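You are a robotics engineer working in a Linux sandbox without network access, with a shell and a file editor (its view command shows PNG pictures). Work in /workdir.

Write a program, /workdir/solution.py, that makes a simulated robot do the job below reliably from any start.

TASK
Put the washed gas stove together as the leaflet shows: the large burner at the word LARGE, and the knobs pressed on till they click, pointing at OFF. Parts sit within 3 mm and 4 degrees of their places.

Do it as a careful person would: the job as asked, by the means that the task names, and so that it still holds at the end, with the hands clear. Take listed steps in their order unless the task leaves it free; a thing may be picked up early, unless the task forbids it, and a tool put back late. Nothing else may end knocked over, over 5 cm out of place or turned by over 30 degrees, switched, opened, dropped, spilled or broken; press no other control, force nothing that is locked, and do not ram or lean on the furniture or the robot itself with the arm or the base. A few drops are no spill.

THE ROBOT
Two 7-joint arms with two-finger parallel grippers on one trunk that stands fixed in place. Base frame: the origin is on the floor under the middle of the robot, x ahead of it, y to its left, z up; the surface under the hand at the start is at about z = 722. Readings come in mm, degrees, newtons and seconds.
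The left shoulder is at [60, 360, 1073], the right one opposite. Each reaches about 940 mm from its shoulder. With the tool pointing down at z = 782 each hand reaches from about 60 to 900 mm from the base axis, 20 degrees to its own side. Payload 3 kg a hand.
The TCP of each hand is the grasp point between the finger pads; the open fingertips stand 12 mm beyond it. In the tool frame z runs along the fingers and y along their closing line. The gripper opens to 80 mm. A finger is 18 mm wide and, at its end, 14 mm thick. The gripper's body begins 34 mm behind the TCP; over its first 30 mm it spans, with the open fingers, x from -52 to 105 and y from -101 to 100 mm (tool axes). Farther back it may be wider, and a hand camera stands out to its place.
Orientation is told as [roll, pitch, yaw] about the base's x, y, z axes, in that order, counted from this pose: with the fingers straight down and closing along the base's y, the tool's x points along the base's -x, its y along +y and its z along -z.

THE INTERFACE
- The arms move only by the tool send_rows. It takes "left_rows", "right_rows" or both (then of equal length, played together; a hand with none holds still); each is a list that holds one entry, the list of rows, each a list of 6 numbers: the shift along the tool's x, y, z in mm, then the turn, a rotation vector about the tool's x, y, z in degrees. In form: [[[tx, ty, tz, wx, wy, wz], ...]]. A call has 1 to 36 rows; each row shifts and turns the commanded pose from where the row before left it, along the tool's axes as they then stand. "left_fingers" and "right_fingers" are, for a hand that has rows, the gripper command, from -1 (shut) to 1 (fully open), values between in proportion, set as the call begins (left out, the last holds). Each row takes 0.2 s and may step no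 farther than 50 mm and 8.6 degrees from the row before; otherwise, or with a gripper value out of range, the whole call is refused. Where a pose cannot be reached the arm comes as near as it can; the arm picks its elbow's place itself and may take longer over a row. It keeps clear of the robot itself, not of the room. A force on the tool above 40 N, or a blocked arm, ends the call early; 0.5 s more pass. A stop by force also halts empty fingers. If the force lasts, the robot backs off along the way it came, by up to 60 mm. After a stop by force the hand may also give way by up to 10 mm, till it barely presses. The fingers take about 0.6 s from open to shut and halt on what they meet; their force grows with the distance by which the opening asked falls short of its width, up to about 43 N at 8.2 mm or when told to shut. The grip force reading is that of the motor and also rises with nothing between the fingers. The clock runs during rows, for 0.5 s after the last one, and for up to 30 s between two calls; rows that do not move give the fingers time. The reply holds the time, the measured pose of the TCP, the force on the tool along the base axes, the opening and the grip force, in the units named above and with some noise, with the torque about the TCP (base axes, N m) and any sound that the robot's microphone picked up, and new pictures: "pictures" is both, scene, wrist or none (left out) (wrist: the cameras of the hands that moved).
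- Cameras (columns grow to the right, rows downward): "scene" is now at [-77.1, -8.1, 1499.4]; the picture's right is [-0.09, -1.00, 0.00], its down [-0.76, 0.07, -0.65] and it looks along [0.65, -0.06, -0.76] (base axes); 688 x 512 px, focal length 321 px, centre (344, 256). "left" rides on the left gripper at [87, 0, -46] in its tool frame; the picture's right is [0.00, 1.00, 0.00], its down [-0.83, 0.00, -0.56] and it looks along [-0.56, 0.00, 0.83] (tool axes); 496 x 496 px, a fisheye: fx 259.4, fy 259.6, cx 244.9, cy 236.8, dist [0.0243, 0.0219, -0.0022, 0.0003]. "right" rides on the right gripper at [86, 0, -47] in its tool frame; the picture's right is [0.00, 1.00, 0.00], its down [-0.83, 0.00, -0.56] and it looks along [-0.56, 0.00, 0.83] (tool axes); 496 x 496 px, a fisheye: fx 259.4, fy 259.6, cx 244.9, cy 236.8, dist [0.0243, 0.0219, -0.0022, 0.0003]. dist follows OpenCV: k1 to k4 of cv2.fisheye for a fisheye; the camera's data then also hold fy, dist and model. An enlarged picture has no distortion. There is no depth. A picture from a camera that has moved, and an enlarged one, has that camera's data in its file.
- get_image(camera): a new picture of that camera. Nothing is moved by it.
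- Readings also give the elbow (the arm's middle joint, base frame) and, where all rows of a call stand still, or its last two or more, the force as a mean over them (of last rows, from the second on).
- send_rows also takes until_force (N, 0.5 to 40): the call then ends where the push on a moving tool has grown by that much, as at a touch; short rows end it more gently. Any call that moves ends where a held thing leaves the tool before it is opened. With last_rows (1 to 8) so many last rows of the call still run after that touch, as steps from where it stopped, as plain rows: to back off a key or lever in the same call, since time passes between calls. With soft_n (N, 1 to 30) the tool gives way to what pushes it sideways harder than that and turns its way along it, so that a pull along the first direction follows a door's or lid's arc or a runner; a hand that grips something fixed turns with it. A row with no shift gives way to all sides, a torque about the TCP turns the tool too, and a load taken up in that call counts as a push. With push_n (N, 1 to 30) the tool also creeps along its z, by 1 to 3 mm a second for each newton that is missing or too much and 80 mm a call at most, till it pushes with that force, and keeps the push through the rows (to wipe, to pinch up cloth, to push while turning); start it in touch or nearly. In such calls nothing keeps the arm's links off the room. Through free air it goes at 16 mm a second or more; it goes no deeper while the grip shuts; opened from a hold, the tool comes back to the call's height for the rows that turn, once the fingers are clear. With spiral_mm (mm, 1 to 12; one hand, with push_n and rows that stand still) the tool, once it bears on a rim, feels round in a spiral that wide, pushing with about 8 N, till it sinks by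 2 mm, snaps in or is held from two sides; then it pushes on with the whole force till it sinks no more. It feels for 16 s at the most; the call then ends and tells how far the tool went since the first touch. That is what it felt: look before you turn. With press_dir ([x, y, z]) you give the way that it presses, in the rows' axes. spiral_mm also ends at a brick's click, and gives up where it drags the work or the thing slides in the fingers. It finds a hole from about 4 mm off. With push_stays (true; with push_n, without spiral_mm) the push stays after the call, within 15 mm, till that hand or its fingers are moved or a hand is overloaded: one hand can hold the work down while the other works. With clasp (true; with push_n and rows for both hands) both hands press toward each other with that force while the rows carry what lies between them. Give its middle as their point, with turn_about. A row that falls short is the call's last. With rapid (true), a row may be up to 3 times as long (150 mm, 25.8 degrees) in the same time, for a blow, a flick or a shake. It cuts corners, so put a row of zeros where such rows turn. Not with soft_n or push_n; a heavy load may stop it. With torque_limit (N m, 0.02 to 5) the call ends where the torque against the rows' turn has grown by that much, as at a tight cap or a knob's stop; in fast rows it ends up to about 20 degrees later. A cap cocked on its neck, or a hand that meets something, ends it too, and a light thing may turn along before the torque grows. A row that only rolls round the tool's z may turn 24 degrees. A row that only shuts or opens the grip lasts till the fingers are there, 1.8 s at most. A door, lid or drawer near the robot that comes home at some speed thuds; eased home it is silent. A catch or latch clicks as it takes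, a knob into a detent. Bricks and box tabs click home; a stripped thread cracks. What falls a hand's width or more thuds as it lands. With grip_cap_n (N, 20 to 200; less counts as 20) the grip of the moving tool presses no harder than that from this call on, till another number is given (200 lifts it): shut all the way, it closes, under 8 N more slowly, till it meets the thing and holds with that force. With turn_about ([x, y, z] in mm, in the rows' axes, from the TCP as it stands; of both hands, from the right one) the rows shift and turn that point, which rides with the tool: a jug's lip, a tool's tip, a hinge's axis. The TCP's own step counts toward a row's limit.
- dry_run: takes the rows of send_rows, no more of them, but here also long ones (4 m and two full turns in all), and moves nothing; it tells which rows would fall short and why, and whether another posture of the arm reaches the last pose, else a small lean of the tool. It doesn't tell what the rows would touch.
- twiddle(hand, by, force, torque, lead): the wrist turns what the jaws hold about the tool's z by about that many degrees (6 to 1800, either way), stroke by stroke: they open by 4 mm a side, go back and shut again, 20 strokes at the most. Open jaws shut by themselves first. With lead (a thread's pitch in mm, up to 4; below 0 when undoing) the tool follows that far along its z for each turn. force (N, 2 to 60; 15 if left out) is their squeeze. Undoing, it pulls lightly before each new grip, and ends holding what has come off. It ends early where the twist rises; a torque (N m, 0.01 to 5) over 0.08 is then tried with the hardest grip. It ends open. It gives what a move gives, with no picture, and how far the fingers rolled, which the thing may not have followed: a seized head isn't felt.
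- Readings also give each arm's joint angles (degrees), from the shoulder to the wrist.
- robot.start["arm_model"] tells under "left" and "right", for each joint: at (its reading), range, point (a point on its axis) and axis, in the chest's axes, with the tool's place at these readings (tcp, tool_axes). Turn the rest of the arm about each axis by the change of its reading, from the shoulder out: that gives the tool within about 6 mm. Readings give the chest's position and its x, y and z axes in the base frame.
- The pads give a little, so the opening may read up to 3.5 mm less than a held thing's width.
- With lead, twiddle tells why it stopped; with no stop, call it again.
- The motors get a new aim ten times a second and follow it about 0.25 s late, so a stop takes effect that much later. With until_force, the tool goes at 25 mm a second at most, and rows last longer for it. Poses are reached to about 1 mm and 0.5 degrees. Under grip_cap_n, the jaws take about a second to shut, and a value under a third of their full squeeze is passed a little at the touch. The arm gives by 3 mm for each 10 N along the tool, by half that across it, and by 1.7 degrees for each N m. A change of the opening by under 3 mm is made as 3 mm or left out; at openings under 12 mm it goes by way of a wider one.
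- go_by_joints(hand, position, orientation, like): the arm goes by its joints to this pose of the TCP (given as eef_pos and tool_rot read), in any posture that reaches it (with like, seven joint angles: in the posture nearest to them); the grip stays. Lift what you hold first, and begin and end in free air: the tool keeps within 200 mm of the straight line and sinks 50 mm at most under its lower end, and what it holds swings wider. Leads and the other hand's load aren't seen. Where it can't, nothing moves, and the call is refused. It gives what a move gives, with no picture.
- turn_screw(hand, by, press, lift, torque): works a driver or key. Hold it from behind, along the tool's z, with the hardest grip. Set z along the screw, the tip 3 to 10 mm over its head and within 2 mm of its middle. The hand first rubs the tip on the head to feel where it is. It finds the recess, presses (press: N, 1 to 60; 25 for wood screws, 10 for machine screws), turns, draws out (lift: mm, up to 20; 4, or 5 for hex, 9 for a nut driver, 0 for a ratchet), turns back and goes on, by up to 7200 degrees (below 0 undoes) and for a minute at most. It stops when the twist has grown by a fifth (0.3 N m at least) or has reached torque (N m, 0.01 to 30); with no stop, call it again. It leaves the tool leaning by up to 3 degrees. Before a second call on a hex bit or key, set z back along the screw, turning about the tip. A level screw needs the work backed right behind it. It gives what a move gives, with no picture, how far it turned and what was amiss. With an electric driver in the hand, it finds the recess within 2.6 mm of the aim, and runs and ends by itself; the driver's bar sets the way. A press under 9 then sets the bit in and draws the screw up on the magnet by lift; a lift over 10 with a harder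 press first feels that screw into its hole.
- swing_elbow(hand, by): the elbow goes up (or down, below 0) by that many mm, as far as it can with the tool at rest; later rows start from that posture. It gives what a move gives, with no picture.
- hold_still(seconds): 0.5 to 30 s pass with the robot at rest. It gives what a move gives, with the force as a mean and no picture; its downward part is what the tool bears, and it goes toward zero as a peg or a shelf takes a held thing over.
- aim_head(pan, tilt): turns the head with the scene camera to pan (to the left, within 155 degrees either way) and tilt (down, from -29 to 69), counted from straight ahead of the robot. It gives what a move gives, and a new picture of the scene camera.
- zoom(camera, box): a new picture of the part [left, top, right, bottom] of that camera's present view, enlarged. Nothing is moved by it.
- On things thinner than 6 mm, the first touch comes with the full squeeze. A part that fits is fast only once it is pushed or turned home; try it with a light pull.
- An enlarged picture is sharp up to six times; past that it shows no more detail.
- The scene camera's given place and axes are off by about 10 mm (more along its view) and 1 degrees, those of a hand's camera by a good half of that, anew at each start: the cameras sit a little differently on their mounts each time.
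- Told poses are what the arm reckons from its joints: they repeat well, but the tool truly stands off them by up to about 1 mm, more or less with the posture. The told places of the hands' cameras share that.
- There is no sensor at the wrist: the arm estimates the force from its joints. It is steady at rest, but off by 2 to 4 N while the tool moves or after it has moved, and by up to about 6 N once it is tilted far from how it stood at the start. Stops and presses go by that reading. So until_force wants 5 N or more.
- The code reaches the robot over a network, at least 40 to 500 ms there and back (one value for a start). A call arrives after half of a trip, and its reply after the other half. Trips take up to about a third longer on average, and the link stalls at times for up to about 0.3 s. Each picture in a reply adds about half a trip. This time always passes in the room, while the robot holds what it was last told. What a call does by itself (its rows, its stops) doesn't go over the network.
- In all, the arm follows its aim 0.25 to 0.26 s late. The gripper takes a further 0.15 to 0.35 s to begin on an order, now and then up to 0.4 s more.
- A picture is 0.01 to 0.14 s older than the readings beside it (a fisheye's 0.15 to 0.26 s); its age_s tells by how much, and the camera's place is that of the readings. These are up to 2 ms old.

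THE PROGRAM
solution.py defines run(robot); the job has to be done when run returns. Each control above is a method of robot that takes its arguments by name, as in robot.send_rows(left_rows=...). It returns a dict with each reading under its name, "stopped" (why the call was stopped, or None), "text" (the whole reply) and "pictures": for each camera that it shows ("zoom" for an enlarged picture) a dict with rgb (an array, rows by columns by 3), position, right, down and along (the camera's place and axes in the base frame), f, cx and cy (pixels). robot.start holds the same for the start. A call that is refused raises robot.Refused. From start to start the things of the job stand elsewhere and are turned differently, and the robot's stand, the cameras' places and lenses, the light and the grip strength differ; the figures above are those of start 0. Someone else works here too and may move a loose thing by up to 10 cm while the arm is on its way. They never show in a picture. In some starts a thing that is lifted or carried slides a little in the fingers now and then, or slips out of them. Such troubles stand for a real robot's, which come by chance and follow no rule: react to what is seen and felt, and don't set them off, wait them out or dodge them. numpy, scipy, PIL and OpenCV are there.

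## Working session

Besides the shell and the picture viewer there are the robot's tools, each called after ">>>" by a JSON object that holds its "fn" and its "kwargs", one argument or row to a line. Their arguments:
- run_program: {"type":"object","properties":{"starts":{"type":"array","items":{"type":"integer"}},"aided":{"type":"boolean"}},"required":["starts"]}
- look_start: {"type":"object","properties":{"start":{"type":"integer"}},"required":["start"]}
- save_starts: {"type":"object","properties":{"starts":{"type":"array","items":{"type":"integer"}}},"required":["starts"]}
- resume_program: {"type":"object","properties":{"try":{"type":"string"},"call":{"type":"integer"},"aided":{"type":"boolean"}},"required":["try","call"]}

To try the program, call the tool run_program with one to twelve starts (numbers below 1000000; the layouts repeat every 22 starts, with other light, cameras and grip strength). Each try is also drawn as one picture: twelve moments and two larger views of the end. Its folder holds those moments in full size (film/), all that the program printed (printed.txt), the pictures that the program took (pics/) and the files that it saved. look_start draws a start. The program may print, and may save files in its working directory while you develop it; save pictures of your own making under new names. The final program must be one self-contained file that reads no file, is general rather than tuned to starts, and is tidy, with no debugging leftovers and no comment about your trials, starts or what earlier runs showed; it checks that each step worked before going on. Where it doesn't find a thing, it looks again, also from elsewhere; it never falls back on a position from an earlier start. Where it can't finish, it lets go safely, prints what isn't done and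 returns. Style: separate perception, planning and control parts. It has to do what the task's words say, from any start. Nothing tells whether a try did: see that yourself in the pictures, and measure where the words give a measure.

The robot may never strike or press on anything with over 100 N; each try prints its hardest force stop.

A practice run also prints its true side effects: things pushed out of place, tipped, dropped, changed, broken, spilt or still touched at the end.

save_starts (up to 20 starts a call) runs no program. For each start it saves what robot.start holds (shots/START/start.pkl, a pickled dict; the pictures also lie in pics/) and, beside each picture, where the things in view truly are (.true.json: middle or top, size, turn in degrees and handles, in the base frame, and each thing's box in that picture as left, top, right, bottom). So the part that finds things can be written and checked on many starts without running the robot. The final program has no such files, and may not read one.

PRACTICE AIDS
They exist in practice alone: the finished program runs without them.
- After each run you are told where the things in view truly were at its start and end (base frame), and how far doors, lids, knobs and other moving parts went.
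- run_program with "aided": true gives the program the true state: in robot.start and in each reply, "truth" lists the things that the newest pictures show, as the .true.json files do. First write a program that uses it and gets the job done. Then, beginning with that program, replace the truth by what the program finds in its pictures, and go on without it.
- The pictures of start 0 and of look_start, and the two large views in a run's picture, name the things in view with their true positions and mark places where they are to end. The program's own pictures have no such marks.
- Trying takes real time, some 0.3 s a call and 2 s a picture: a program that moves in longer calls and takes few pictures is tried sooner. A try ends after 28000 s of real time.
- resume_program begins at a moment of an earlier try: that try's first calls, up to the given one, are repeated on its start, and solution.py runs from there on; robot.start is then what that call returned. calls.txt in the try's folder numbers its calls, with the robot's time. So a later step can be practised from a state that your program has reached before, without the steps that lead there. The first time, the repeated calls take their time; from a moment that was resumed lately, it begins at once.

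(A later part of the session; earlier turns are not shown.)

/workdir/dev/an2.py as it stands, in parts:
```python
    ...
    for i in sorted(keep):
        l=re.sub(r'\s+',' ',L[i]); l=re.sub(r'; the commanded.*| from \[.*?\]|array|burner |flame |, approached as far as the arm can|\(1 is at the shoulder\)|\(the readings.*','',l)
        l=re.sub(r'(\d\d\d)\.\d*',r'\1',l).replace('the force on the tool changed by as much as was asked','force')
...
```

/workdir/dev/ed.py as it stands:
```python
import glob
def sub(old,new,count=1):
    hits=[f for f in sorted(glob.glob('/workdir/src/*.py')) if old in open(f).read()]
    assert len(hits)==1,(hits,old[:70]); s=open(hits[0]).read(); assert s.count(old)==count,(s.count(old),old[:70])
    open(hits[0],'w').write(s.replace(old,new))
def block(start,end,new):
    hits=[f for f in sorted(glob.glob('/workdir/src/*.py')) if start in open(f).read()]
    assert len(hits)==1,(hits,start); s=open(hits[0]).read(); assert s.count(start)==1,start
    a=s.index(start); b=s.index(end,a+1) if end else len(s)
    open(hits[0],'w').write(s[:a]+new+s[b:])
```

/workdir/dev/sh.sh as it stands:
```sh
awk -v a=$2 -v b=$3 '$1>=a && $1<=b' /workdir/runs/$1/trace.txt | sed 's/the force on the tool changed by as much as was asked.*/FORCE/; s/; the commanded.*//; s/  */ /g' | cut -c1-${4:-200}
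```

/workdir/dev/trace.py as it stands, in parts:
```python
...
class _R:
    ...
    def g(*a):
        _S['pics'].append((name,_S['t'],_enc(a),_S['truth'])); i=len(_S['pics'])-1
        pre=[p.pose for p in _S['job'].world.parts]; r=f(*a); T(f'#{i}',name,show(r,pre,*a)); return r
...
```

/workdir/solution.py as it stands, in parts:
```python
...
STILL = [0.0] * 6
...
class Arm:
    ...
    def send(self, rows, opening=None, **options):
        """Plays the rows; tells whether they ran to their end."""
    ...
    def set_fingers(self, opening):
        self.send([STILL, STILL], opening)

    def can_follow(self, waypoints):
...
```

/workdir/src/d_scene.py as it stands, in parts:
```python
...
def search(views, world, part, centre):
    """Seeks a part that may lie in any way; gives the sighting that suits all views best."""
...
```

```bash
cd /workdir/dev && cat > q2.py <<'E'
import glob,re,numpy as np
np.set_printoptions(suppress=True,precision=1)
num=lambda s:np.array([float(x) for x in re.findall(r'-?\d+\.?\d*',s)])
from collections import Counter
C=Counter();N=Counter()
for f in sorted(glob.glob('../runs/03[012]_*/trace.txt')+glob.glob('../runs/028_*/trace.txt')):
    for b in open(f).read().split('PLAN')[1:]:
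        h=b.split('\n')[0]
        if 'felt' not in b or '(' in h: continue
        k=re.search(r'(pan support|drip pan|base|ring|cap|knob)',h).group(1); N[k]+=1
        if 'felt False' in b:
            m=re.search(r'felt False (\[.*?\])',b); e=num(m.group(1))
            if e[2]<2.5: continue
            C[k]+=1
            w=re.search(r'first touch: (\[.*?\])',b)
            hd=re.search(r'fit_held \S+ (\[.*?\])(\[.*?\])',b); g=re.search(r'fit_guide \S+ (\[.*?\])',b)
            rot=re.search(r'at \[.*?\] (\[.*?\])',b)
            print(f[8:20],h.split()[0][0],k,e,'went',w and w.group(1),'held',num(hd.group(1)),num(hd.group(2))[2],'guide',num(g.group(1))[:2],'rot',num(rot.group(1))[1:], 'LIMIT' if 'its limit' in b else '')
print(C,N)
E
python q2.py
```

```text
030_start118 r knob [ 0.4 -0.1 10.8] went [-0.4, -0.9, 0.2] held [-0.5 -0.2 -0.8] -0.1 guide [-1.2 -0.1] rot [0.1 2.1] 
030_start118 l knob [-0.1  0.1 12.3] went [-0.3, 0.4, -11.9] held [ 0.3 -0.3  0. ] 0.1 guide [ 0.9 -0.3] rot [0.1 2.3] LIMIT
030_start118 r knob [-0.2  0.6 11.3] went [0.0, -0.6, -11.0] held [-0.5 -0.2 -0.8] 0.1 guide [-0.9 -0.1] rot [0.5 2.4] 
030_start120 r ring [-0.4  0.3  4.6] went [-2.1, -2.5, -0.7] held [-0.4 -0.   0. ] 0.0 guide [ 0.6 -0.6] rot [-0.1 84.4] 
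030_start124 r knob [-0.   0.2 13.1] went [-1.1, -0.1, -11.0] held [ 0.7 -0.2 -1.9] 0.2 guide [ 0.4 -0.2] rot [  0. -10.] 
031_start119 r knob [0.7 0.1 4.1] went None held [ 2.1 -0.2  2.8] 0.1 guide [0.  0.2] rot [   1.2 -170.7] 
031_start121 r knob [ 0.8  0.4 11.4] went [-0.6, -0.5, -11.4] held [-0.8 -0.2 -0. ] 0.3 guide [-0.6 -0.1] rot [ 0.1 -6.3] 
031_start121 r knob [ 0.3  0.3 12.7] went [-0.9, -0.3, -11.5] held [ 0.7 -0.2  0. ] 0.3 guide [-0.3 -0.1] rot [ 0.2 -6.2] 
031_start125 r knob [ 0.2 -0.  11.9] went [-0.4, 0.2, -10.9] held [0. 0. 0.] -0.1 guide [-0.9  0.1] rot [ 0.2 -4.7] 
031_start125 r knob [0.2 0.1 6.4] went None held [0.4 0.1 0. ] 0.4 guide [0.2 0.2] rot [  0.1 175.9] 
031_start126 r base [ 0.   0.4 12. ] went [-1.0, -1.8, -1.6] held [ 0.9  0.  -0. ] 0.0 guide [0.1 0.6] rot [-0.4 86.3] 
031_start130 r knob [ 0.1  0.5 10.7] went [-0.6, -0.4, 0.3] held [-0.2 -0.2  0. ] -0.1 guide [0.3 0.4] rot [-0.3  6. ] 
032_start132 r knob [ 0.6  0.1 11.2] went [-0.8, 0.4, 0.2] held [-0.9 -0.3 -0. ] 0.1 guide [-0.2 -0.8] rot [0.4 2.3] LIMIT
032_start132 r knob [ 0.4  0.  11.7] went [0.1, -0.6, 0.3] held [0.9 0.  0. ] 0.1 guide [ 0.6 -0.1] rot [   0.  -178.2] 
032_start134 l knob [-0.1  0.4 12. ] went [-0.9, -0.9, 0.4] held [-1.4 -0.   2.4] 0.0 guide [0.2 0.2] rot [ 8.5 13.3] 
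032_start136 r knob [ 0.1  0.3 11.1] went [-0.1, -0.3, -10.8] held [ 0.7 -0.3  0. ] 0.0 guide [-0.6 -0.1] rot [  0.1 -12.8] 
032_start137 r knob [ 0.6 -0.2  2.7] went None held [ 0.9 -0.1 -2.6] 0.1 guide [0.  0.3] rot [  1.3 179. ] 
032_start137 r knob [ 0.5  0.6 12.8] went [1.0, 0.0, 0.2] held [ 1.  -0.2  0. ] 0.0 guide [0.1 0.2] rot [ -0.1 179.3] 
032_start137 r knob [ 0.1  0.3 12.9] went [-0.6, -0.9, -0.7] held [ 0.9 -0.1 -0. ] 0.3 guide [-0.1  0.1] rot [-0.1 -0.5] LIMIT
032_start138 l cap [-0.  -0.1  2.5] went [-2.3, -3.0, -1.4] held [-0.3 -0.6 -0.8] 0.0 guide [ 0.6 -0.4] rot [  0.5 -68. ] 
032_start138 r knob [ 0.4  0.2 12. ] went [-0.4, 0.4, -10.9] held [0.3 0.1 3.7] 0.0 guide [-0.3  0.1] rot [-0.4 -0.6] 
032_start139 r knob [ 0.1  0.4 12.2] went [-0.4, -0.7, -11.0] held [0.2 0.4 0. ] -0.3 guide [-0.3 -0. ] rot [0.3 2. ] 
032_start139 r knob [ 0.5 -0.2 10.9] went [-0.4, -0.1, -10.9] held [-0.6  0.   0. ] 0.2 guide [0.  0.1] rot [  -0.1 -177.4] 
032_start141 r knob [ 0.1 -0.1 11.2] went [-0.6, -0.8, 0.4] held [0.2 0.1 0. ] -0.1 guide [-0.7 -0.4] rot [0.1 9.1] 
032_start142 l base [-0.  -0.1 11.3] went [-1.6, 1.0, 0.0] held [-0.2 -0.6  0. ] 0.0 guide [-0.7 -0.6] rot [  0.1 -95.1] 
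032_start143 l base [-0.1 -0.3 11.6] went [0.7, 1.2, -0.5] held [ 0.2 -0.6 -0. ] 0.0 guide [-0.6  0.8] rot [ -0.1 -76.5] 
Counter({'knob': 21, 'base': 3, 'ring': 1, 'cap': 1}) Counter({'drip pan': 87, 'base': 87, 'ring': 87, 'pan support': 87, 'cap': 85, 'knob': 84})
```

```bash
cd /workdir/dev && sed -n 372,384p ../runs/032_start137/calls.txt | cut -c1-220; grep -h "felt True" ../runs/03[12]_*/trace.txt | python -c "
import sys,re,numpy as np
a=np.array([[float(x) for x in re.findall(r'-?\d+\.?\d*',l)][1:4] for l in sys.stdin]); print(len(a),a.mean(0),a.std(0))"
```

```text
372 810.5 s dry_run
373 818.5 s send_rows
374 819.8 s send_rows
375 820.1 s get_image
376 822.8 s send_rows
377 825.3 s send_rows
378 827.4 s send_rows
379 829.9 s send_rows
380 830.1 s get_image
381 832.9 s send_rows
382 835.2 s send_rows
383 838.9 s send_rows
384 841.6 s send_rows
353 [ 0.06062323 -0.00679887  0.14560907] [0.3980927  0.40765926 0.49802924]
```

```bash
cd /workdir/dev && python - <<'E'
from ed import *
sub('''        self.send([STILL, STILL], opening)
''','''        """Tells the fingers again if a stop by force halts them."""
        for _ in range(3):
            if self.send([STILL, STILL], opening):
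                return
''')
E
cd /workdir; cat src/*.py dev/trace.py > solution.py; python -c "import solution"; cp -r src dev/src_033; bash dev/sh.sh 032_start141 897 990 170; bash dev/sh.sh 032_start128 739 870 150
```

```text
 897.3 #104 search knob 0.89+0.60 at [ 581.6 -437.7 744.2] from [ 581.9 -422.3 725.6] tilt 93
 897.3 PLAN right knob [ 581.6 -437.7 744.2] pitch 61 cost 451 ('tip', array([393.5, 24.7, 804.3]))
 916.4 #105 fit_resting knob 0.71+0.66 [ 0.2 -1.4 0.2][-1.5 -0.4 -1.3]
 917.9 routes 2 [ -2 -361 -7] [ 58 -361 -7] [ 58 -361 115] [-131 122 115]
 926.7 SETBACK the knob slipped out of the fingers
 928.1 >> heard: thud
 937.0 UNWIND right 106.7 [ 52. -8. -2. 127. -0. 61. 35.] None
 941.2 #106 fit_resting knob 0.88+0.64 [-0.1 -0.2 0.2][ 0.4 -0.4 1.1]
 943.6 #107 fit_resting knob 0.89+0.66 [0.3 0.2 0.2][ 0.6 -0.6 1.1]
 945.9 #108 fit_resting pan support 0.77+0.67 [ 0.8 -0.7 0.1][-0.3 -0.1 -0.5]
 948.3 #109 fit_resting pan support 0.72+0.60 [ 0.9 -0.2 0.2][-0.2 -0.2 0.2]
 952.1 #110 fit_resting pan support 0.77+0.64 [0.1 0.7 0.3][ 0.2 -0.2 0.2]
 955.2 #111 fit_resting small burner cap 0.57+0.72 [-1.2 1.8 0.4][-0.6 0.2 0. ]
 957.6 #112 fit_resting small burner cap 0.73+0.69 [-0.1 0.4 0.3][-0.1 0.2 -0. ]
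 960.0 #113 fit_resting large burner cap 0.76+0.63 [-0.7 -0.4 -0.1][ 0.1 -0.2 0. ]
 972.8 UNWIND right 59.4 [-70. -25. 0. 144. 0. 61. -70.] None
 986.1 #114 search knob 0.84+0.59 at [362.1 42. 796.4] from [393. 25.1 797.6] tilt 0
 986.1 PLAN left knob [362.1 42. 797.6] pitch 0 cost 11 left spindleawk: fatal: cannot open file `/workdir/runs/032_start128/trace.txt' for reading: No such file or directory
```

>>> {"fn": "run_program", "kwargs": {
  "starts": [144,145,146,147,148,149,150,151,152,153]
}}

```text
start 144: the program ran to its end; ended at 906 s after 418 calls; force stops 0; side effects: none; picture: runs/033_start144/film.png
truly, at the start (base frame, mm): drip pan middle [330.0, 298.0, 724.0], turned -71.0 degrees; large burner base middle [704.0, 233.0, 733.0], turned 33.0 degrees; large flame ring middle [739.0, -156.0, 725.0], turned -78.0 degrees; large burner cap middle [328.0, 524.0, 725.0], turned -135.0 degrees; pan support middle [422.0, -449.0, 748.0], turned -80.0 degrees; drip pan middle [534.0, 340.0, 724.0], turned -94.0 degrees; small burner base middle [728.0, 112.0, 733.0], turned -117.0 degrees; small flame ring middle [774.0, -267.0, 725.0], turned -97.0 degrees; small burner cap middle [358.0, 439.0, 725.0], turned -94.0 degrees; pan support middle [657.0, -479.0, 748.0], turned -91.0 degrees; drip pan middle [836.0, 364.0, 724.0], turned -170.0 degrees; small burner base middle [733.0, -20.0, 733.0], turned -70.0 degrees; small flame ring middle [921.0, -288.0, 725.0], turned 167.0 degrees; small burner cap middle [478.0, 521.0, 725.0], turned -14.0 degrees; pan support middle [837.0, -446.0, 748.0], turned 105.0 degrees; stove knob middle [528.0, -668.0, 731.0], turned -78.0 degrees
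truly, at the end (base frame, mm): drip pan middle [452.0, 118.0, 796.0], turned -64.0 degrees; large burner base middle [452.0, 118.0, 808.0], turned 70.0 degrees; large flame ring middle [452.0, 119.0, 827.0], turned -159.0 degrees; large burner cap middle [452.0, 119.0, 836.0], turned 156.0 degrees; pan support middle [451.0, 119.0, 823.0], turned 8.0 degrees; drip pan middle [562.0, -59.0, 796.0], turned -131.0 degrees; small burner base middle [561.0, -58.0, 808.0], turned -64.0 degrees; small flame ring middle [503.0, -259.0, 827.0], turned -179.0 degrees; small burner cap middle [560.0, -58.0, 836.0], turned -143.0 degrees; pan support middle [561.0, -59.0, 823.0], turned -82.0 degrees; drip pan middle [504.0, -258.0, 796.0], turned 139.0 degrees; small burner base middle [504.0, -259.0, 808.0], turned -14.0 degrees; small flame ring middle [561.0, -59.0, 827.0], turned -124.0 degrees; small burner cap middle [504.0, -259.0, 836.0], turned -95.0 degrees; pan support middle [505.0, -257.0, 823.0], turned 98.0 degrees; stove knob middle [395.0, -147.0, 805.0], turned -82.0 degrees
The stove is put together.

start 145: the program ran to its end; ended at 893 s after 422 calls; force stops 0; side effects: none; picture: runs/033_start145/film.png
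truly, at the start (base frame, mm): drip pan middle [383.0, 394.0, 718.0], turned 26.0 degrees; large burner base middle [772.0, 235.0, 727.0], turned -92.0 degrees; large flame ring middle [793.0, -54.0, 719.0], turned -90.0 degrees; large burner cap middle [606.0, 614.0, 719.0], turned -152.0 degrees; pan support middle [383.0, -394.0, 742.0], turned 107.0 degrees; drip pan middle [601.0, 406.0, 718.0], turned -85.0 degrees; small burner base middle [762.0, 126.0, 727.0], turned 179.0 degrees; small flame ring middle [754.0, -223.0, 719.0], turned 159.0 degrees; small burner cap middle [366.0, 578.0, 719.0], turned 148.0 degrees; pan support middle [621.0, -404.0, 742.0], turned 49.0 degrees; drip pan middle [794.0, 442.0, 718.0], turned 176.0 degrees; small burner base middle [780.0, 37.0, 727.0], turned 79.0 degrees; small flame ring middle [891.0, -286.0, 719.0], turned -12.0 degrees; small burner cap middle [480.0, 555.0, 719.0], turned -81.0 degrees; pan support middle [839.0, -466.0, 742.0], turned 27.0 degrees; stove knob middle [480.0, -529.0, 725.0], turned 4.0 degrees
truly, at the end (base frame, mm): drip pan middle [509.0, -189.0, 790.0], turned -34.0 degrees; large burner base middle [508.0, 192.0, 801.0], turned -18.0 degrees; large flame ring middle [509.0, 192.0, 821.0], turned -75.0 degrees; large burner cap middle [509.0, 192.0, 830.0], turned 162.0 degrees; pan support middle [508.0, 191.0, 817.0], turned -180.0 degrees; drip pan middle [508.0, 190.0, 790.0], turned -116.0 degrees; small burner base middle [594.0, 1.0, 801.0], turned -91.0 degrees; small flame ring middle [594.0, 1.0, 821.0], turned 99.0 degrees; small burner cap middle [510.0, -189.0, 830.0], turned 58.0 degrees; pan support middle [593.0, 1.0, 817.0], turned 90.0 degrees; drip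 pan middle [594.0, 1.0, 790.0], turned 126.0 degrees; small burner base middle [509.0, -189.0, 801.0], turned 123.0 degrees; small flame ring middle [510.0, -188.0, 821.0], turned -12.0 degrees; small burner cap middle [595.0, 1.0, 830.0], turned -140.0 degrees; pan support middle [509.0, -188.0, 817.0], turned 90.0 degrees; stove knob middle [416.0, 1.0, 799.0], turned -90.0 degrees
The stove is put together.

start 146: the program ran to its end; ended at 1155 s after 538 calls; force stops 0; side effects: none; picture: runs/033_start146/film.png
truly, at the start (base frame, mm): drip pan middle [562.0, 361.0, 721.0], turned -89.0 degrees; large burner base middle [897.0, 123.0, 730.0], turned -100.0 degrees; large flame ring middle [830.0, -131.0, 722.0], turned -76.0 degrees; large burner cap middle [566.0, 570.0, 722.0], turned 122.0 degrees; pan support middle [422.0, -387.0, 745.0], turned -94.0 degrees; drip pan middle [769.0, 322.0, 721.0], turned -101.0 degrees; small burner base middle [954.0, 236.0, 730.0], turned 63.0 degrees; small flame ring middle [830.0, -259.0, 722.0], turned -99.0 degrees; small burner cap middle [700.0, 503.0, 722.0], turned 90.0 degrees; pan support middle [580.0, -440.0, 745.0], turned -98.0 degrees; drip pan middle [976.0, 381.0, 721.0], turned 90.0 degrees; small burner base middle [877.0, 1.0, 730.0], turned 176.0 degrees; small flame ring middle [714.0, -406.0, 722.0], turned -87.0 degrees; small burner cap middle [862.0, 479.0, 722.0], turned 79.0 degrees; pan support middle [809.0, -585.0, 745.0], turned 161.0 degrees; stove knob middle [388.0, -634.0, 728.0], turned -171.0 degrees
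truly, at the end (base frame, mm): drip pan middle [664.0, -51.0, 793.0], turned -114.0 degrees; large burner base middle [614.0, 151.0, 805.0], turned -110.0 degrees; large flame ring middle [614.0, 151.0, 824.0], turned -56.0 degrees; large burner cap middle [614.0, 151.0, 833.0], turned 82.0 degrees; pan support middle [614.0, 151.0, 820.0], turned -101.0 degrees; drip pan middle [614.0, 151.0, 793.0], turned -111.0 degrees; small burner base middle [662.0, -51.0, 805.0], turned -3.0 degrees; small flame ring middle [546.0, -223.0, 824.0], turned -79.0 degrees; small burner cap middle [546.0, -224.0, 833.0], turned 20.0 degrees; pan support middle [664.0, -51.0, 820.0], turned -100.0 degrees; drip pan middle [546.0, -222.0, 793.0], turned 36.0 degrees; small burner base middle [546.0, -223.0, 805.0], turned 127.0 degrees; small flame ring middle [662.0, -50.0, 824.0], turned -67.0 degrees; small burner cap middle [661.0, -51.0, 833.0], turned 39.0 degrees; pan support middle [546.0, -222.0, 820.0], turned 170.0 degrees; stove knob middle [489.0, -19.0, 802.0], turned -100.0 degrees
Setback: the small flame ring is no longer where it was seen.
The stove is put together.

start 147: the program ran to its end; ended at 1092 s after 501 calls; force stops 0; side effects: none; picture: runs/033_start147/film.png
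truly, at the start (base frame, mm): drip pan middle [510.0, 337.0, 732.0], turned 170.0 degrees; large burner base middle [854.0, 166.0, 741.0], turned 15.0 degrees; large flame ring middle [890.0, -474.0, 733.0], turned -152.0 degrees; large burner cap middle [600.0, 505.0, 733.0], turned -48.0 degrees; pan support middle [427.0, -499.0, 756.0], turned -112.0 degrees; drip pan middle [684.0, 268.0, 732.0], turned -90.0 degrees; small burner base middle [889.0, 44.0, 741.0], turned 160.0 degrees; small flame ring middle [858.0, -221.0, 733.0], turned -90.0 degrees; small burner cap middle [717.0, 509.0, 733.0], turned -153.0 degrees; pan support middle [613.0, -551.0, 756.0], turned -104.0 degrees; drip pan middle [983.0, 342.0, 732.0], turned 42.0 degrees; small burner base middle [984.0, 110.0, 741.0], turned -76.0 degrees; small flame ring middle [804.0, -316.0, 733.0], turned 101.0 degrees; small burner cap middle [749.0, 401.0, 733.0], turned -109.0 degrees; pan support middle [814.0, -662.0, 756.0], turned -167.0 degrees; stove knob middle [415.0, -694.0, 739.0], turned 126.0 degrees
truly, at the end (base frame, mm): drip pan middle [657.0, -114.0, 804.0], turned 135.0 degrees; large burner base middle [587.0, 82.0, 815.0], turned 10.0 degrees; large flame ring middle [587.0, 82.0, 835.0], turned -112.0 degrees; large burner cap middle [588.0, 82.0, 844.0], turned -82.0 degrees; pan support middle [560.0, -298.0, 831.0], turned -95.0 degrees; drip pan middle [587.0, 81.0, 804.0], turned -109.0 degrees; small burner base middle [556.0, -297.0, 815.0], turned 126.0 degrees; small flame ring middle [657.0, -116.0, 835.0], turned -79.0 degrees; small burner cap middle [556.0, -298.0, 844.0], turned -38.0 degrees; pan support middle [588.0, 81.0, 831.0], turned 175.0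 degrees; drip pan middle [557.0, -298.0, 804.0], turned -5.0 degrees; small burner base middle [657.0, -116.0, 815.0], turned -87.0 degrees; small flame ring middle [556.0, -298.0, 835.0], turned -9.0 degrees; small burner cap middle [657.0, -116.0, 844.0], turned -143.0 degrees; pan support middle [658.0, -115.0, 831.0], turned -95.0 degrees; stove knob middle [485.0, -36.0, 813.0], turned -94.0 degrees
The stove is put together.

start 148: the program ran to its end; ended at 839 s after 422 calls; force stops 0; side effects: none; picture: runs/033_start148/film.png
truly, at the start (base frame, mm): drip pan middle [292.0, 498.0, 717.0], turned 6.0 degrees; large burner base middle [722.0, 366.0, 727.0], turned -24.0 degrees; large flame ring middle [762.0, -22.0, 719.0], turned -49.0 degrees; large burner cap middle [326.0, 641.0, 718.0], turned 73.0 degrees; pan support middle [446.0, -353.0, 741.0], turned -165.0 degrees; drip pan middle [500.0, 455.0, 717.0], turned -83.0 degrees; small burner base middle [729.0, 190.0, 727.0], turned 74.0 degrees; small flame ring middle [777.0, -344.0, 719.0], turned -168.0 degrees; small burner cap middle [583.0, 646.0, 718.0], turned -46.0 degrees; pan support middle [644.0, -344.0, 741.0], turned -65.0 degrees; drip pan middle [775.0, 591.0, 717.0], turned -155.0 degrees; small burner base middle [773.0, -132.0, 727.0], turned -84.0 degrees; small flame ring middle [843.0, -219.0, 719.0], turned -178.0 degrees; small burner cap middle [455.0, 590.0, 718.0], turned 55.0 degrees; pan support middle [914.0, -400.0, 741.0], turned -1.0 degrees; stove knob middle [417.0, -496.0, 725.0], turned 67.0 degrees
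truly, at the end (base frame, mm): drip pan middle [500.0, -146.0, 789.0], turned -76.0 degrees; large burner base middle [445.0, 230.0, 801.0], turned -46.0 degrees; large flame ring middle [445.0, 230.0, 821.0], turned -55.0 degrees; large burner cap middle [446.0, 230.0, 829.0], turned 7.0 degrees; pan support middle [501.0, -146.0, 816.0], turned -172.0 degrees; drip pan middle [557.0, 54.0, 789.0], turned -119.0 degrees; small burner base middle [501.0, -146.0, 801.0], turned 7.0 degrees; small flame ring middle [556.0, 54.0, 821.0], turned -129.0 degrees; small burner cap middle [501.0, -146.0, 829.0], turned -127.0 degrees; pan support middle [557.0, 54.0, 816.0], turned -82.0 degrees; drip pan middle [444.0, 230.0, 789.0], turned 169.0 degrees; small burner base middle [557.0, 54.0, 801.0], turned -150.0 degrees; small flame ring middle [502.0, -146.0, 821.0], turned -170.0 degrees; small burner cap middle [556.0, 55.0, 829.0], turned -11.0 degrees; pan support middle [444.0, 229.0, 816.0], turned 98.0 degrees; stove knob middle [372.0, 92.0, 799.0], turned -81.0 degrees
The stove is put together.

start 149: the program ran to its end; ended at 980 s after 436 calls; force stops 0; side effects: none; picture: runs/033_start149/film.png
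truly, at the start (base frame, mm): drip pan middle [393.0, 420.0, 724.0], turned -80.0 degrees; large burner base middle [704.0, 335.0, 733.0], turned 70.0 degrees; large flame ring middle [763.0, 48.0, 725.0], turned 65.0 degrees; large burner cap middle [545.0, 439.0, 725.0], turned -2.0 degrees; pan support middle [454.0, -359.0, 748.0], turned 161.0 degrees; drip pan middle [668.0, 694.0, 724.0], turned -40.0 degrees; small burner base middle [704.0, 231.0, 733.0], turned -72.0 degrees; small flame ring middle [773.0, -50.0, 725.0], turned -70.0 degrees; small burner cap middle [489.0, 573.0, 725.0], turned 167.0 degrees; pan support middle [669.0, -341.0, 748.0], turned -150.0 degrees; drip pan middle [724.0, 481.0, 724.0], turned -80.0 degrees; small burner base middle [724.0, 145.0, 733.0], turned -93.0 degrees; small flame ring middle [791.0, -160.0, 725.0], turned 106.0 degrees; pan support middle [943.0, -236.0, 748.0], turned -168.0 degrees; stove knob middle [457.0, -569.0, 731.0], turned -118.0 degrees; stove knob middle [590.0, -532.0, 731.0], turned -51.0 degrees
truly, at the end (base frame, mm): drip pan middle [521.0, -137.0, 796.0], turned -130.0 degrees; large burner base middle [456.0, 238.0, 808.0], turned 139.0 degrees; large flame ring middle [455.0, 238.0, 827.0], turned 135.0 degrees; large burner cap middle [455.0, 239.0, 836.0], turned -22.0 degrees; pan support middle [522.0, -136.0, 823.0], turned -170.0 degrees; drip pan middle [456.0, 238.0, 796.0], turned -91.0 degrees; small burner base middle [573.0, 65.0, 808.0], turned 13.0 degrees; small flame ring middle [522.0, -136.0, 827.0], turned 180.0 degrees; small burner cap middle [522.0, -136.0, 836.0], turned 102.0 degrees; pan support middle [574.0, 64.0, 823.0], turned -170.0 degrees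; drip pan middle [573.0, 65.0, 796.0], turned -115.0 degrees; small burner base middle [522.0, -136.0, 808.0], turned -23.0 degrees; small flame ring middle [573.0, 65.0, 827.0], turned -19.0 degrees; small burner cap middle [573.0, 65.0, 836.0], turned -132.0 degrees; pan support middle [456.0, 238.0, 823.0], turned -80.0 degrees; stove knob middle [398.0, 35.0, 805.0], turned -80.0 degrees
The stove is put together.

start 150: the program ran to its end; ended at 1034 s after 513 calls; force stops 0; side effects: none; picture: runs/033_start150/film.png
truly, at the start (base frame, mm): drip pan middle [351.0, 407.0, 729.0], turned -97.0 degrees; large burner base middle [744.0, 245.0, 738.0], turned -91.0 degrees; large flame ring middle [730.0, -84.0, 730.0], turned -97.0 degrees; large burner cap middle [321.0, 550.0, 730.0], turned 115.0 degrees; pan support middle [366.0, -446.0, 753.0], turned 173.0 degrees; drip pan middle [588.0, 374.0, 729.0], turned -98.0 degrees; small burner base middle [697.0, 109.0, 738.0], turned -154.0 degrees; small flame ring middle [733.0, -178.0, 730.0], turned -87.0 degrees; small burner cap middle [419.0, 547.0, 730.0], turned -159.0 degrees; pan support middle [575.0, -414.0, 753.0], turned -91.0 degrees; drip pan middle [801.0, 408.0, 729.0], turned 44.0 degrees; small burner base middle [737.0, 18.0, 738.0], turned -79.0 degrees; small flame ring middle [744.0, -272.0, 730.0], turned -95.0 degrees; small burner cap middle [473.0, 627.0, 730.0], turned -48.0 degrees; pan support middle [809.0, -485.0, 753.0], turned 152.0 degrees; stove knob middle [318.0, -623.0, 736.0], turned -71.0 degrees
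truly, at the end (base frame, mm): drip pan middle [528.0, -17.0, 801.0], turned -145.0 degrees; large burner base middle [440.0, 171.0, 812.0], turned -119.0 degrees; large flame ring middle [440.0, 171.0, 832.0], turned -36.0 degrees; large burner cap middle [440.0, 170.0, 841.0], turned 57.0 degrees; pan support middle [439.0, 173.0, 828.0], turned -89.0 degrees; drip pan middle [440.0, 173.0, 801.0], turned -127.0 degrees; small burner base middle [528.0, -17.0, 812.0], turned -93.0 degrees; small flame ring middle [445.0, -208.0, 832.0], turned -86.0 degrees; small burner cap middle [527.0, -17.0, 841.0], turned 153.0 degrees; pan support middle [528.0, -17.0, 828.0], turned -89.0 degrees; drip pan middle [445.0, -208.0, 801.0], turned -12.0 degrees; small burner base middle [445.0, -208.0, 812.0], turned -153.0 degrees; small flame ring middle [527.0, -17.0, 832.0], turned -49.0 degrees; small burner cap middle [445.0, -208.0, 841.0], turned -137.0 degrees; pan support middle [445.0, -208.0, 828.0], turned -179.0 degrees; stove knob middle [351.0, -19.0, 810.0], turned -90.0 degrees
Setback: the left arm was stopped (stopped in row 4 (left hand): the held thing left the tool; the commanded pose is now the measured one).
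Setback: the right arm was stopped (stopped in row 16 (right hand): the held thing left the tool; the commanded pose is now the measured one).
Setback: the right arm was stopped (stopped in row 4 (right hand): the held thing left the tool; the commanded pose is now the measured one).
The stove is put together.

start 151: the program ran to its end; ended at 838 s after 421 calls; force stops 2, the hardest at 78 N; side effects: none; picture: runs/033_start151/film.png
truly, at the start (base frame, mm): drip pan middle [462.0, 267.0, 735.0], turned -99.0 degrees; large burner base middle [820.0, 93.0, 745.0], turned -106.0 degrees; large flame ring middle [734.0, -237.0, 737.0], turned -110.0 degrees; large burner cap middle [417.0, 416.0, 737.0], turned -178.0 degrees; pan support middle [341.0, -489.0, 759.0], turned -105.0 degrees; drip pan middle [635.0, 258.0, 735.0], turned -8.0 degrees; small burner base middle [768.0, -8.0, 745.0], turned -75.0 degrees; small flame ring middle [719.0, -326.0, 737.0], turned -98.0 degrees; small burner cap middle [618.0, 468.0, 737.0], turned -95.0 degrees; pan support middle [556.0, -533.0, 759.0], turned -106.0 degrees; drip pan middle [902.0, 329.0, 735.0], turned 97.0 degrees; small burner base middle [726.0, -137.0, 745.0], turned 83.0 degrees; small flame ring middle [755.0, -461.0, 737.0], turned -163.0 degrees; small burner cap middle [594.0, 392.0, 737.0], turned -105.0 degrees; pan support middle [767.0, -619.0, 759.0], turned 139.0 degrees; stove knob middle [285.0, -614.0, 743.0], turned -83.0 degrees
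truly, at the end (base frame, mm): drip pan middle [506.0, 57.0, 807.0], turned -123.0 degrees; large burner base middle [506.0, 57.0, 819.0], turned -114.0 degrees; large flame ring middle [507.0, 57.0, 839.0], turned -164.0 degrees; large burner cap middle [507.0, 56.0, 848.0], turned 143.0 degrees; pan support middle [506.0, 58.0, 834.0], turned -9.0 degrees; drip pan middle [561.0, -144.0, 807.0], turned -47.0 degrees; small burner base middle [448.0, -320.0, 819.0], turned -157.0 degrees; small flame ring middle [448.0, -320.0, 839.0], turned 119.0 degrees; small burner cap middle [449.0, -320.0, 848.0], turned -164.0 degrees; pan support middle [448.0, -318.0, 834.0], turned -98.0 degrees; drip pan middle [448.0, -318.0, 807.0], turned 43.0 degrees; small burner base middle [561.0, -144.0, 819.0], turned -16.0 degrees; small flame ring middle [561.0, -145.0, 839.0], turned -127.0 degrees; small burner cap middle [562.0, -144.0, 848.0], turned -158.0 degrees; pan support middle [562.0, -144.0, 834.0], turned 171.0 degrees; stove knob middle [376.0, -181.0, 817.0], turned -99.0 degrees
The stove is put together.

start 152: the program ran to its end; ended at 1006 s after 436 calls; force stops 0; side effects: none; picture: runs/033_start152/film.png
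truly, at the start (base frame, mm): drip pan middle [365.0, 480.0, 719.0], turned -174.0 degrees; large burner base middle [803.0, 388.0, 728.0], turned -56.0 degrees; large flame ring middle [808.0, 45.0, 720.0], turned -60.0 degrees; large burner cap middle [645.0, 710.0, 720.0], turned -71.0 degrees; pan support middle [478.0, -335.0, 743.0], turned -78.0 degrees; drip pan middle [589.0, 528.0, 719.0], turned -69.0 degrees; small burner base middle [783.0, 266.0, 728.0], turned 78.0 degrees; small flame ring middle [876.0, -221.0, 720.0], turned -141.0 degrees; small burner cap middle [284.0, 593.0, 720.0], turned 166.0 degrees; pan support middle [668.0, -371.0, 743.0], turned -3.0 degrees; drip pan middle [814.0, 632.0, 719.0], turned -121.0 degrees; small burner base middle [801.0, 150.0, 728.0], turned -75.0 degrees; small flame ring middle [820.0, -134.0, 720.0], turned -97.0 degrees; small burner cap middle [410.0, 728.0, 720.0], turned 81.0 degrees; pan support middle [905.0, -358.0, 743.0], turned 4.0 degrees; stove knob middle [420.0, -459.0, 726.0], turned -161.0 degrees
truly, at the end (base frame, mm): drip pan middle [537.0, -95.0, 791.0], turned 117.0 degrees; large burner base middle [496.0, 283.0, 802.0], turned -65.0 degrees; large flame ring middle [496.0, 283.0, 822.0], turned -39.0 degrees; large burner cap middle [497.0, 283.0, 831.0], turned -111.0 degrees; pan support middle [601.0, 104.0, 818.0], turned -84.0 degrees; drip pan middle [601.0, 103.0, 791.0], turned -108.0 degrees; small burner base middle [536.0, -94.0, 802.0], turned 23.0 degrees; small flame ring middle [537.0, -94.0, 822.0], turned -134.0 degrees; small burner cap middle [599.0, 105.0, 831.0], turned 97.0 degrees; pan support middle [538.0, -95.0, 818.0], turned 6.0 degrees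; drip pan middle [496.0, 283.0, 791.0], turned -146.0 degrees; small burner base middle [600.0, 104.0, 802.0], turned -128.0 degrees; small flame ring middle [600.0, 104.0, 822.0], turned -136.0 degrees; small burner cap middle [537.0, -94.0, 831.0], turned -18.0 degrees; pan support middle [497.0, 283.0, 818.0], turned 96.0 degrees; stove knob middle [417.0, 149.0, 800.0], turned -83.0 degrees
The stove is put together.

start 153: the program ran to its end; ended at 976 s after 478 calls; force stops 0; side effects: none; picture: runs/033_start153/film.png
truly, at the start (base frame, mm): drip pan middle [397.0, 472.0, 734.0], turned -79.0 degrees; large burner base middle [768.0, 355.0, 743.0], turned -10.0 degrees; large flame ring middle [785.0, 23.0, 735.0], turned -178.0 degrees; large burner cap middle [691.0, 652.0, 735.0], turned -170.0 degrees; pan support middle [455.0, -327.0, 758.0], turned -92.0 degrees; drip pan middle [619.0, 494.0, 734.0], turned -73.0 degrees; small burner base middle [787.0, 213.0, 743.0], turned -46.0 degrees; small flame ring middle [778.0, -60.0, 735.0], turned -78.0 degrees; small burner cap middle [535.0, 645.0, 735.0], turned -32.0 degrees; pan support middle [654.0, -337.0, 758.0], turned -81.0 degrees; drip pan middle [825.0, 518.0, 734.0], turned 81.0 degrees; small burner base middle [760.0, 117.0, 743.0], turned 109.0 degrees; small flame ring middle [808.0, -150.0, 735.0], turned -154.0 degrees; small burner cap middle [364.0, 639.0, 735.0], turned -8.0 degrees; pan support middle [935.0, -331.0, 758.0], turned -7.0 degrees; stove knob middle [511.0, -451.0, 741.0], turned 86.0 degrees
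truly, at the end (base frame, mm): drip pan middle [518.0, -133.0, 806.0], turned -149.0 degrees; large burner base middle [490.0, 246.0, 818.0], turned -21.0 degrees; large flame ring middle [489.0, 246.0, 837.0], turned -11.0 degrees; large burner cap middle [490.0, 246.0, 846.0], turned 149.0 degrees; pan support middle [519.0, -132.0, 833.0], turned -85.0 degrees; drip pan middle [488.0, 245.0, 806.0], turned -98.0 degrees; small burner base middle [518.0, -133.0, 818.0], turned -102.0 degrees; small flame ring middle [589.0, 63.0, 837.0], turned -133.0 degrees; small burner cap middle [519.0, -132.0, 846.0], turned -102.0 degrees; pan support middle [590.0, 62.0, 833.0], turned -85.0 degrees; drip pan middle [589.0, 63.0, 806.0], turned 41.0 degrees; small burner base middle [589.0, 63.0, 818.0], turned 104.0 degrees; small flame ring middle [518.0, -132.0, 837.0], turned -135.0 degrees; small burner cap middle [589.0, 64.0, 846.0], turned -79.0 degrees; pan support middle [488.0, 245.0, 833.0], turned 95.0 degrees; stove knob middle [407.0, 114.0, 815.0], turned -86.0 degrees
Setback: the left arm was stopped (stopped in row 4 (left hand): the held thing left the tool; the commanded pose is now the measured one).
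The stove is put together.
```

```bash
cd /workdir/dev && grep -B7 -A7 "its limit" ../runs/033_start151/trace.txt | sed 's/the force on the tool changed by as much as was asked.*/FORCE/; s/; the commanded.*//; s/  */ /g' | cut -c1-170; echo ======; grep -A10 "PLAN.*support.*right burner" ../runs/033_start147/trace.txt | cut -c1-170; grep "fit_resting pan support" ../runs/033_start147/trace.txt | tail -3; tail -1 ../runs/033_start147/trace.txt
```

```text
 741.6 #84 fit_held 0.91+0.70 [ 0.5 -0.6 -0. ][ 0. -0. 0.]
 741.6 #85 fit_guide 0.91+0.67 [-0.7 -1. 0. ]
 748.1 >> stopped in row 14 (right hand): FORCE
 748.1 at [375.4, -181.7, 832.1] [0.1, 0.1, -8.8] F [-1.8, -0.2, 1.8] o 11.2 [-18. 2. 46. 163. -6. 16. 42.]
 748.1 felt False [-0.1 0.5 0.5] [-1.8 -0.2 1.8]
 750.7 at [375.3, -181.5, 831.9] [0.0, 0.1, -8.8] F [-5.7, -4.3, 15.9] o 11.2 [-18. 2. 46. 163. -6. 16. 43.]
 751.9 at [375.3, -181.8, 834.0] [0.1, 0.1, -8.8] F [-0.1, -0.4, -0.9] o 11.2 [-18. 2. 47. 163. -4. 16. 41.]
 752.9 >> stopped in row 2 (right hand): the force on the tool passed its limit at 78 N (the readings are from after the stop)
 752.9 at [375.1, -181.4, 832.4] [0.1, 0.1, -8.8] F [-1.7, -0.5, 4.9] o 11.2 [-18. 2. 46. 163. -6. 16. 42.]
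 754.1 at [375.1, -181.8, 833.2] [0.1, 0.1, -8.8] F [0.4, -0.3, -0.4] o 11.2 [-18. 2. 47. 163. -5. 16. 42.]
 755.3 >> heard: snap
 755.3 >> stopped in row 3 (right hand): the force on the tool passed its limit at 47 N (the readings are from after the stop)
 755.3 at [375.0, -181.8, 831.2] [0.0, 0.1, -8.8] F [-4.1, 1.0, 3.3] o 11.2 [-19. 3. 46. 163. -7. 16. 43.]
 757.1 at [374.9, -181.8, 831.2] [0.1, 0.0, -8.7] F [-0.1, 0.8, 0.6] o 30.4 [-19. 3. 46. 163. -7. 16. 43.]
 758.9 #86 fit_resting knob 0.87+0.61 [-0.1 0.3 -0.1][ 0.8 -0.3 1.6]
 758.9 PLAN right knob [ 245.2 -680.1 728.1] pitch 0 cost 6 left spindle
 765.1 #87 take_stock 1 seen; lost [] moved []
 771.4 #88 fit_resting knob 0.95+0.79 [0.2 0.3 0.2][ 0.2 -0.2 -0. ]
 773.1 routes 2 [-165 -578 -13] [ 16 -398 -13] [ 16 -398 112] [-112 65 112]
======
 856.8 PLAN right pan support [ 427.7 -498.7  724.8] pitch 0 cost 1 right burner
 863.4 #84 take_stock 4 seen; lost [] moved []
 870.9 #85 fit_resting pan support 0.83+0.73 [-0.1  0.4 -0. ][-0.1 -0.3 -0. ]
 872.9    routes 2 [-175 -424   15] [   5 -424   15] [   5 -424  140] [ -68 -238  140]
 878.7 #86 fit_held 0.84+0.65 [-0.2  0.3  0. ][ 0.1  0.  -0.1]
 878.7 #87 fit_guide 0.86+0.71 [ 0.4 -0.2 -0. ]
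 884.5    felt True [0.1 0.  0.1] [ 0.3  1.9 -2. ]
 887.8 #88 fit_resting pan support 0.84+0.70 [ 0.6 -0.9 -0.1][-0.1 -0.4 -0.1]
 887.8 PLAN right knob [ 642.6 -729.1  724.8] pitch 0 cost 7 middle spindle
 892.9 #89 take_stock 2 seen; lost [] moved []
 892.9 PLAN right knob [ 642.6 -728.9  724.8] pitch 0 cost 8 right spindle
1067.1 #108 fit_resting pan support 0.78+0.71 [ 1.9 -2.7  0.1][-0.1  0.  -0.3]
1070.1 #109 fit_resting pan support 0.75+0.62 [-0.9 -0.1  0.3][-0.1  0.1  0.1]
1073.1 #110 fit_resting pan support 0.75+0.70 [0.8 0.9 0.4][ 0.1 -0.2 -0.3]
1092.3 stove [ 591.4 -109.4  796.8] -4.74
```

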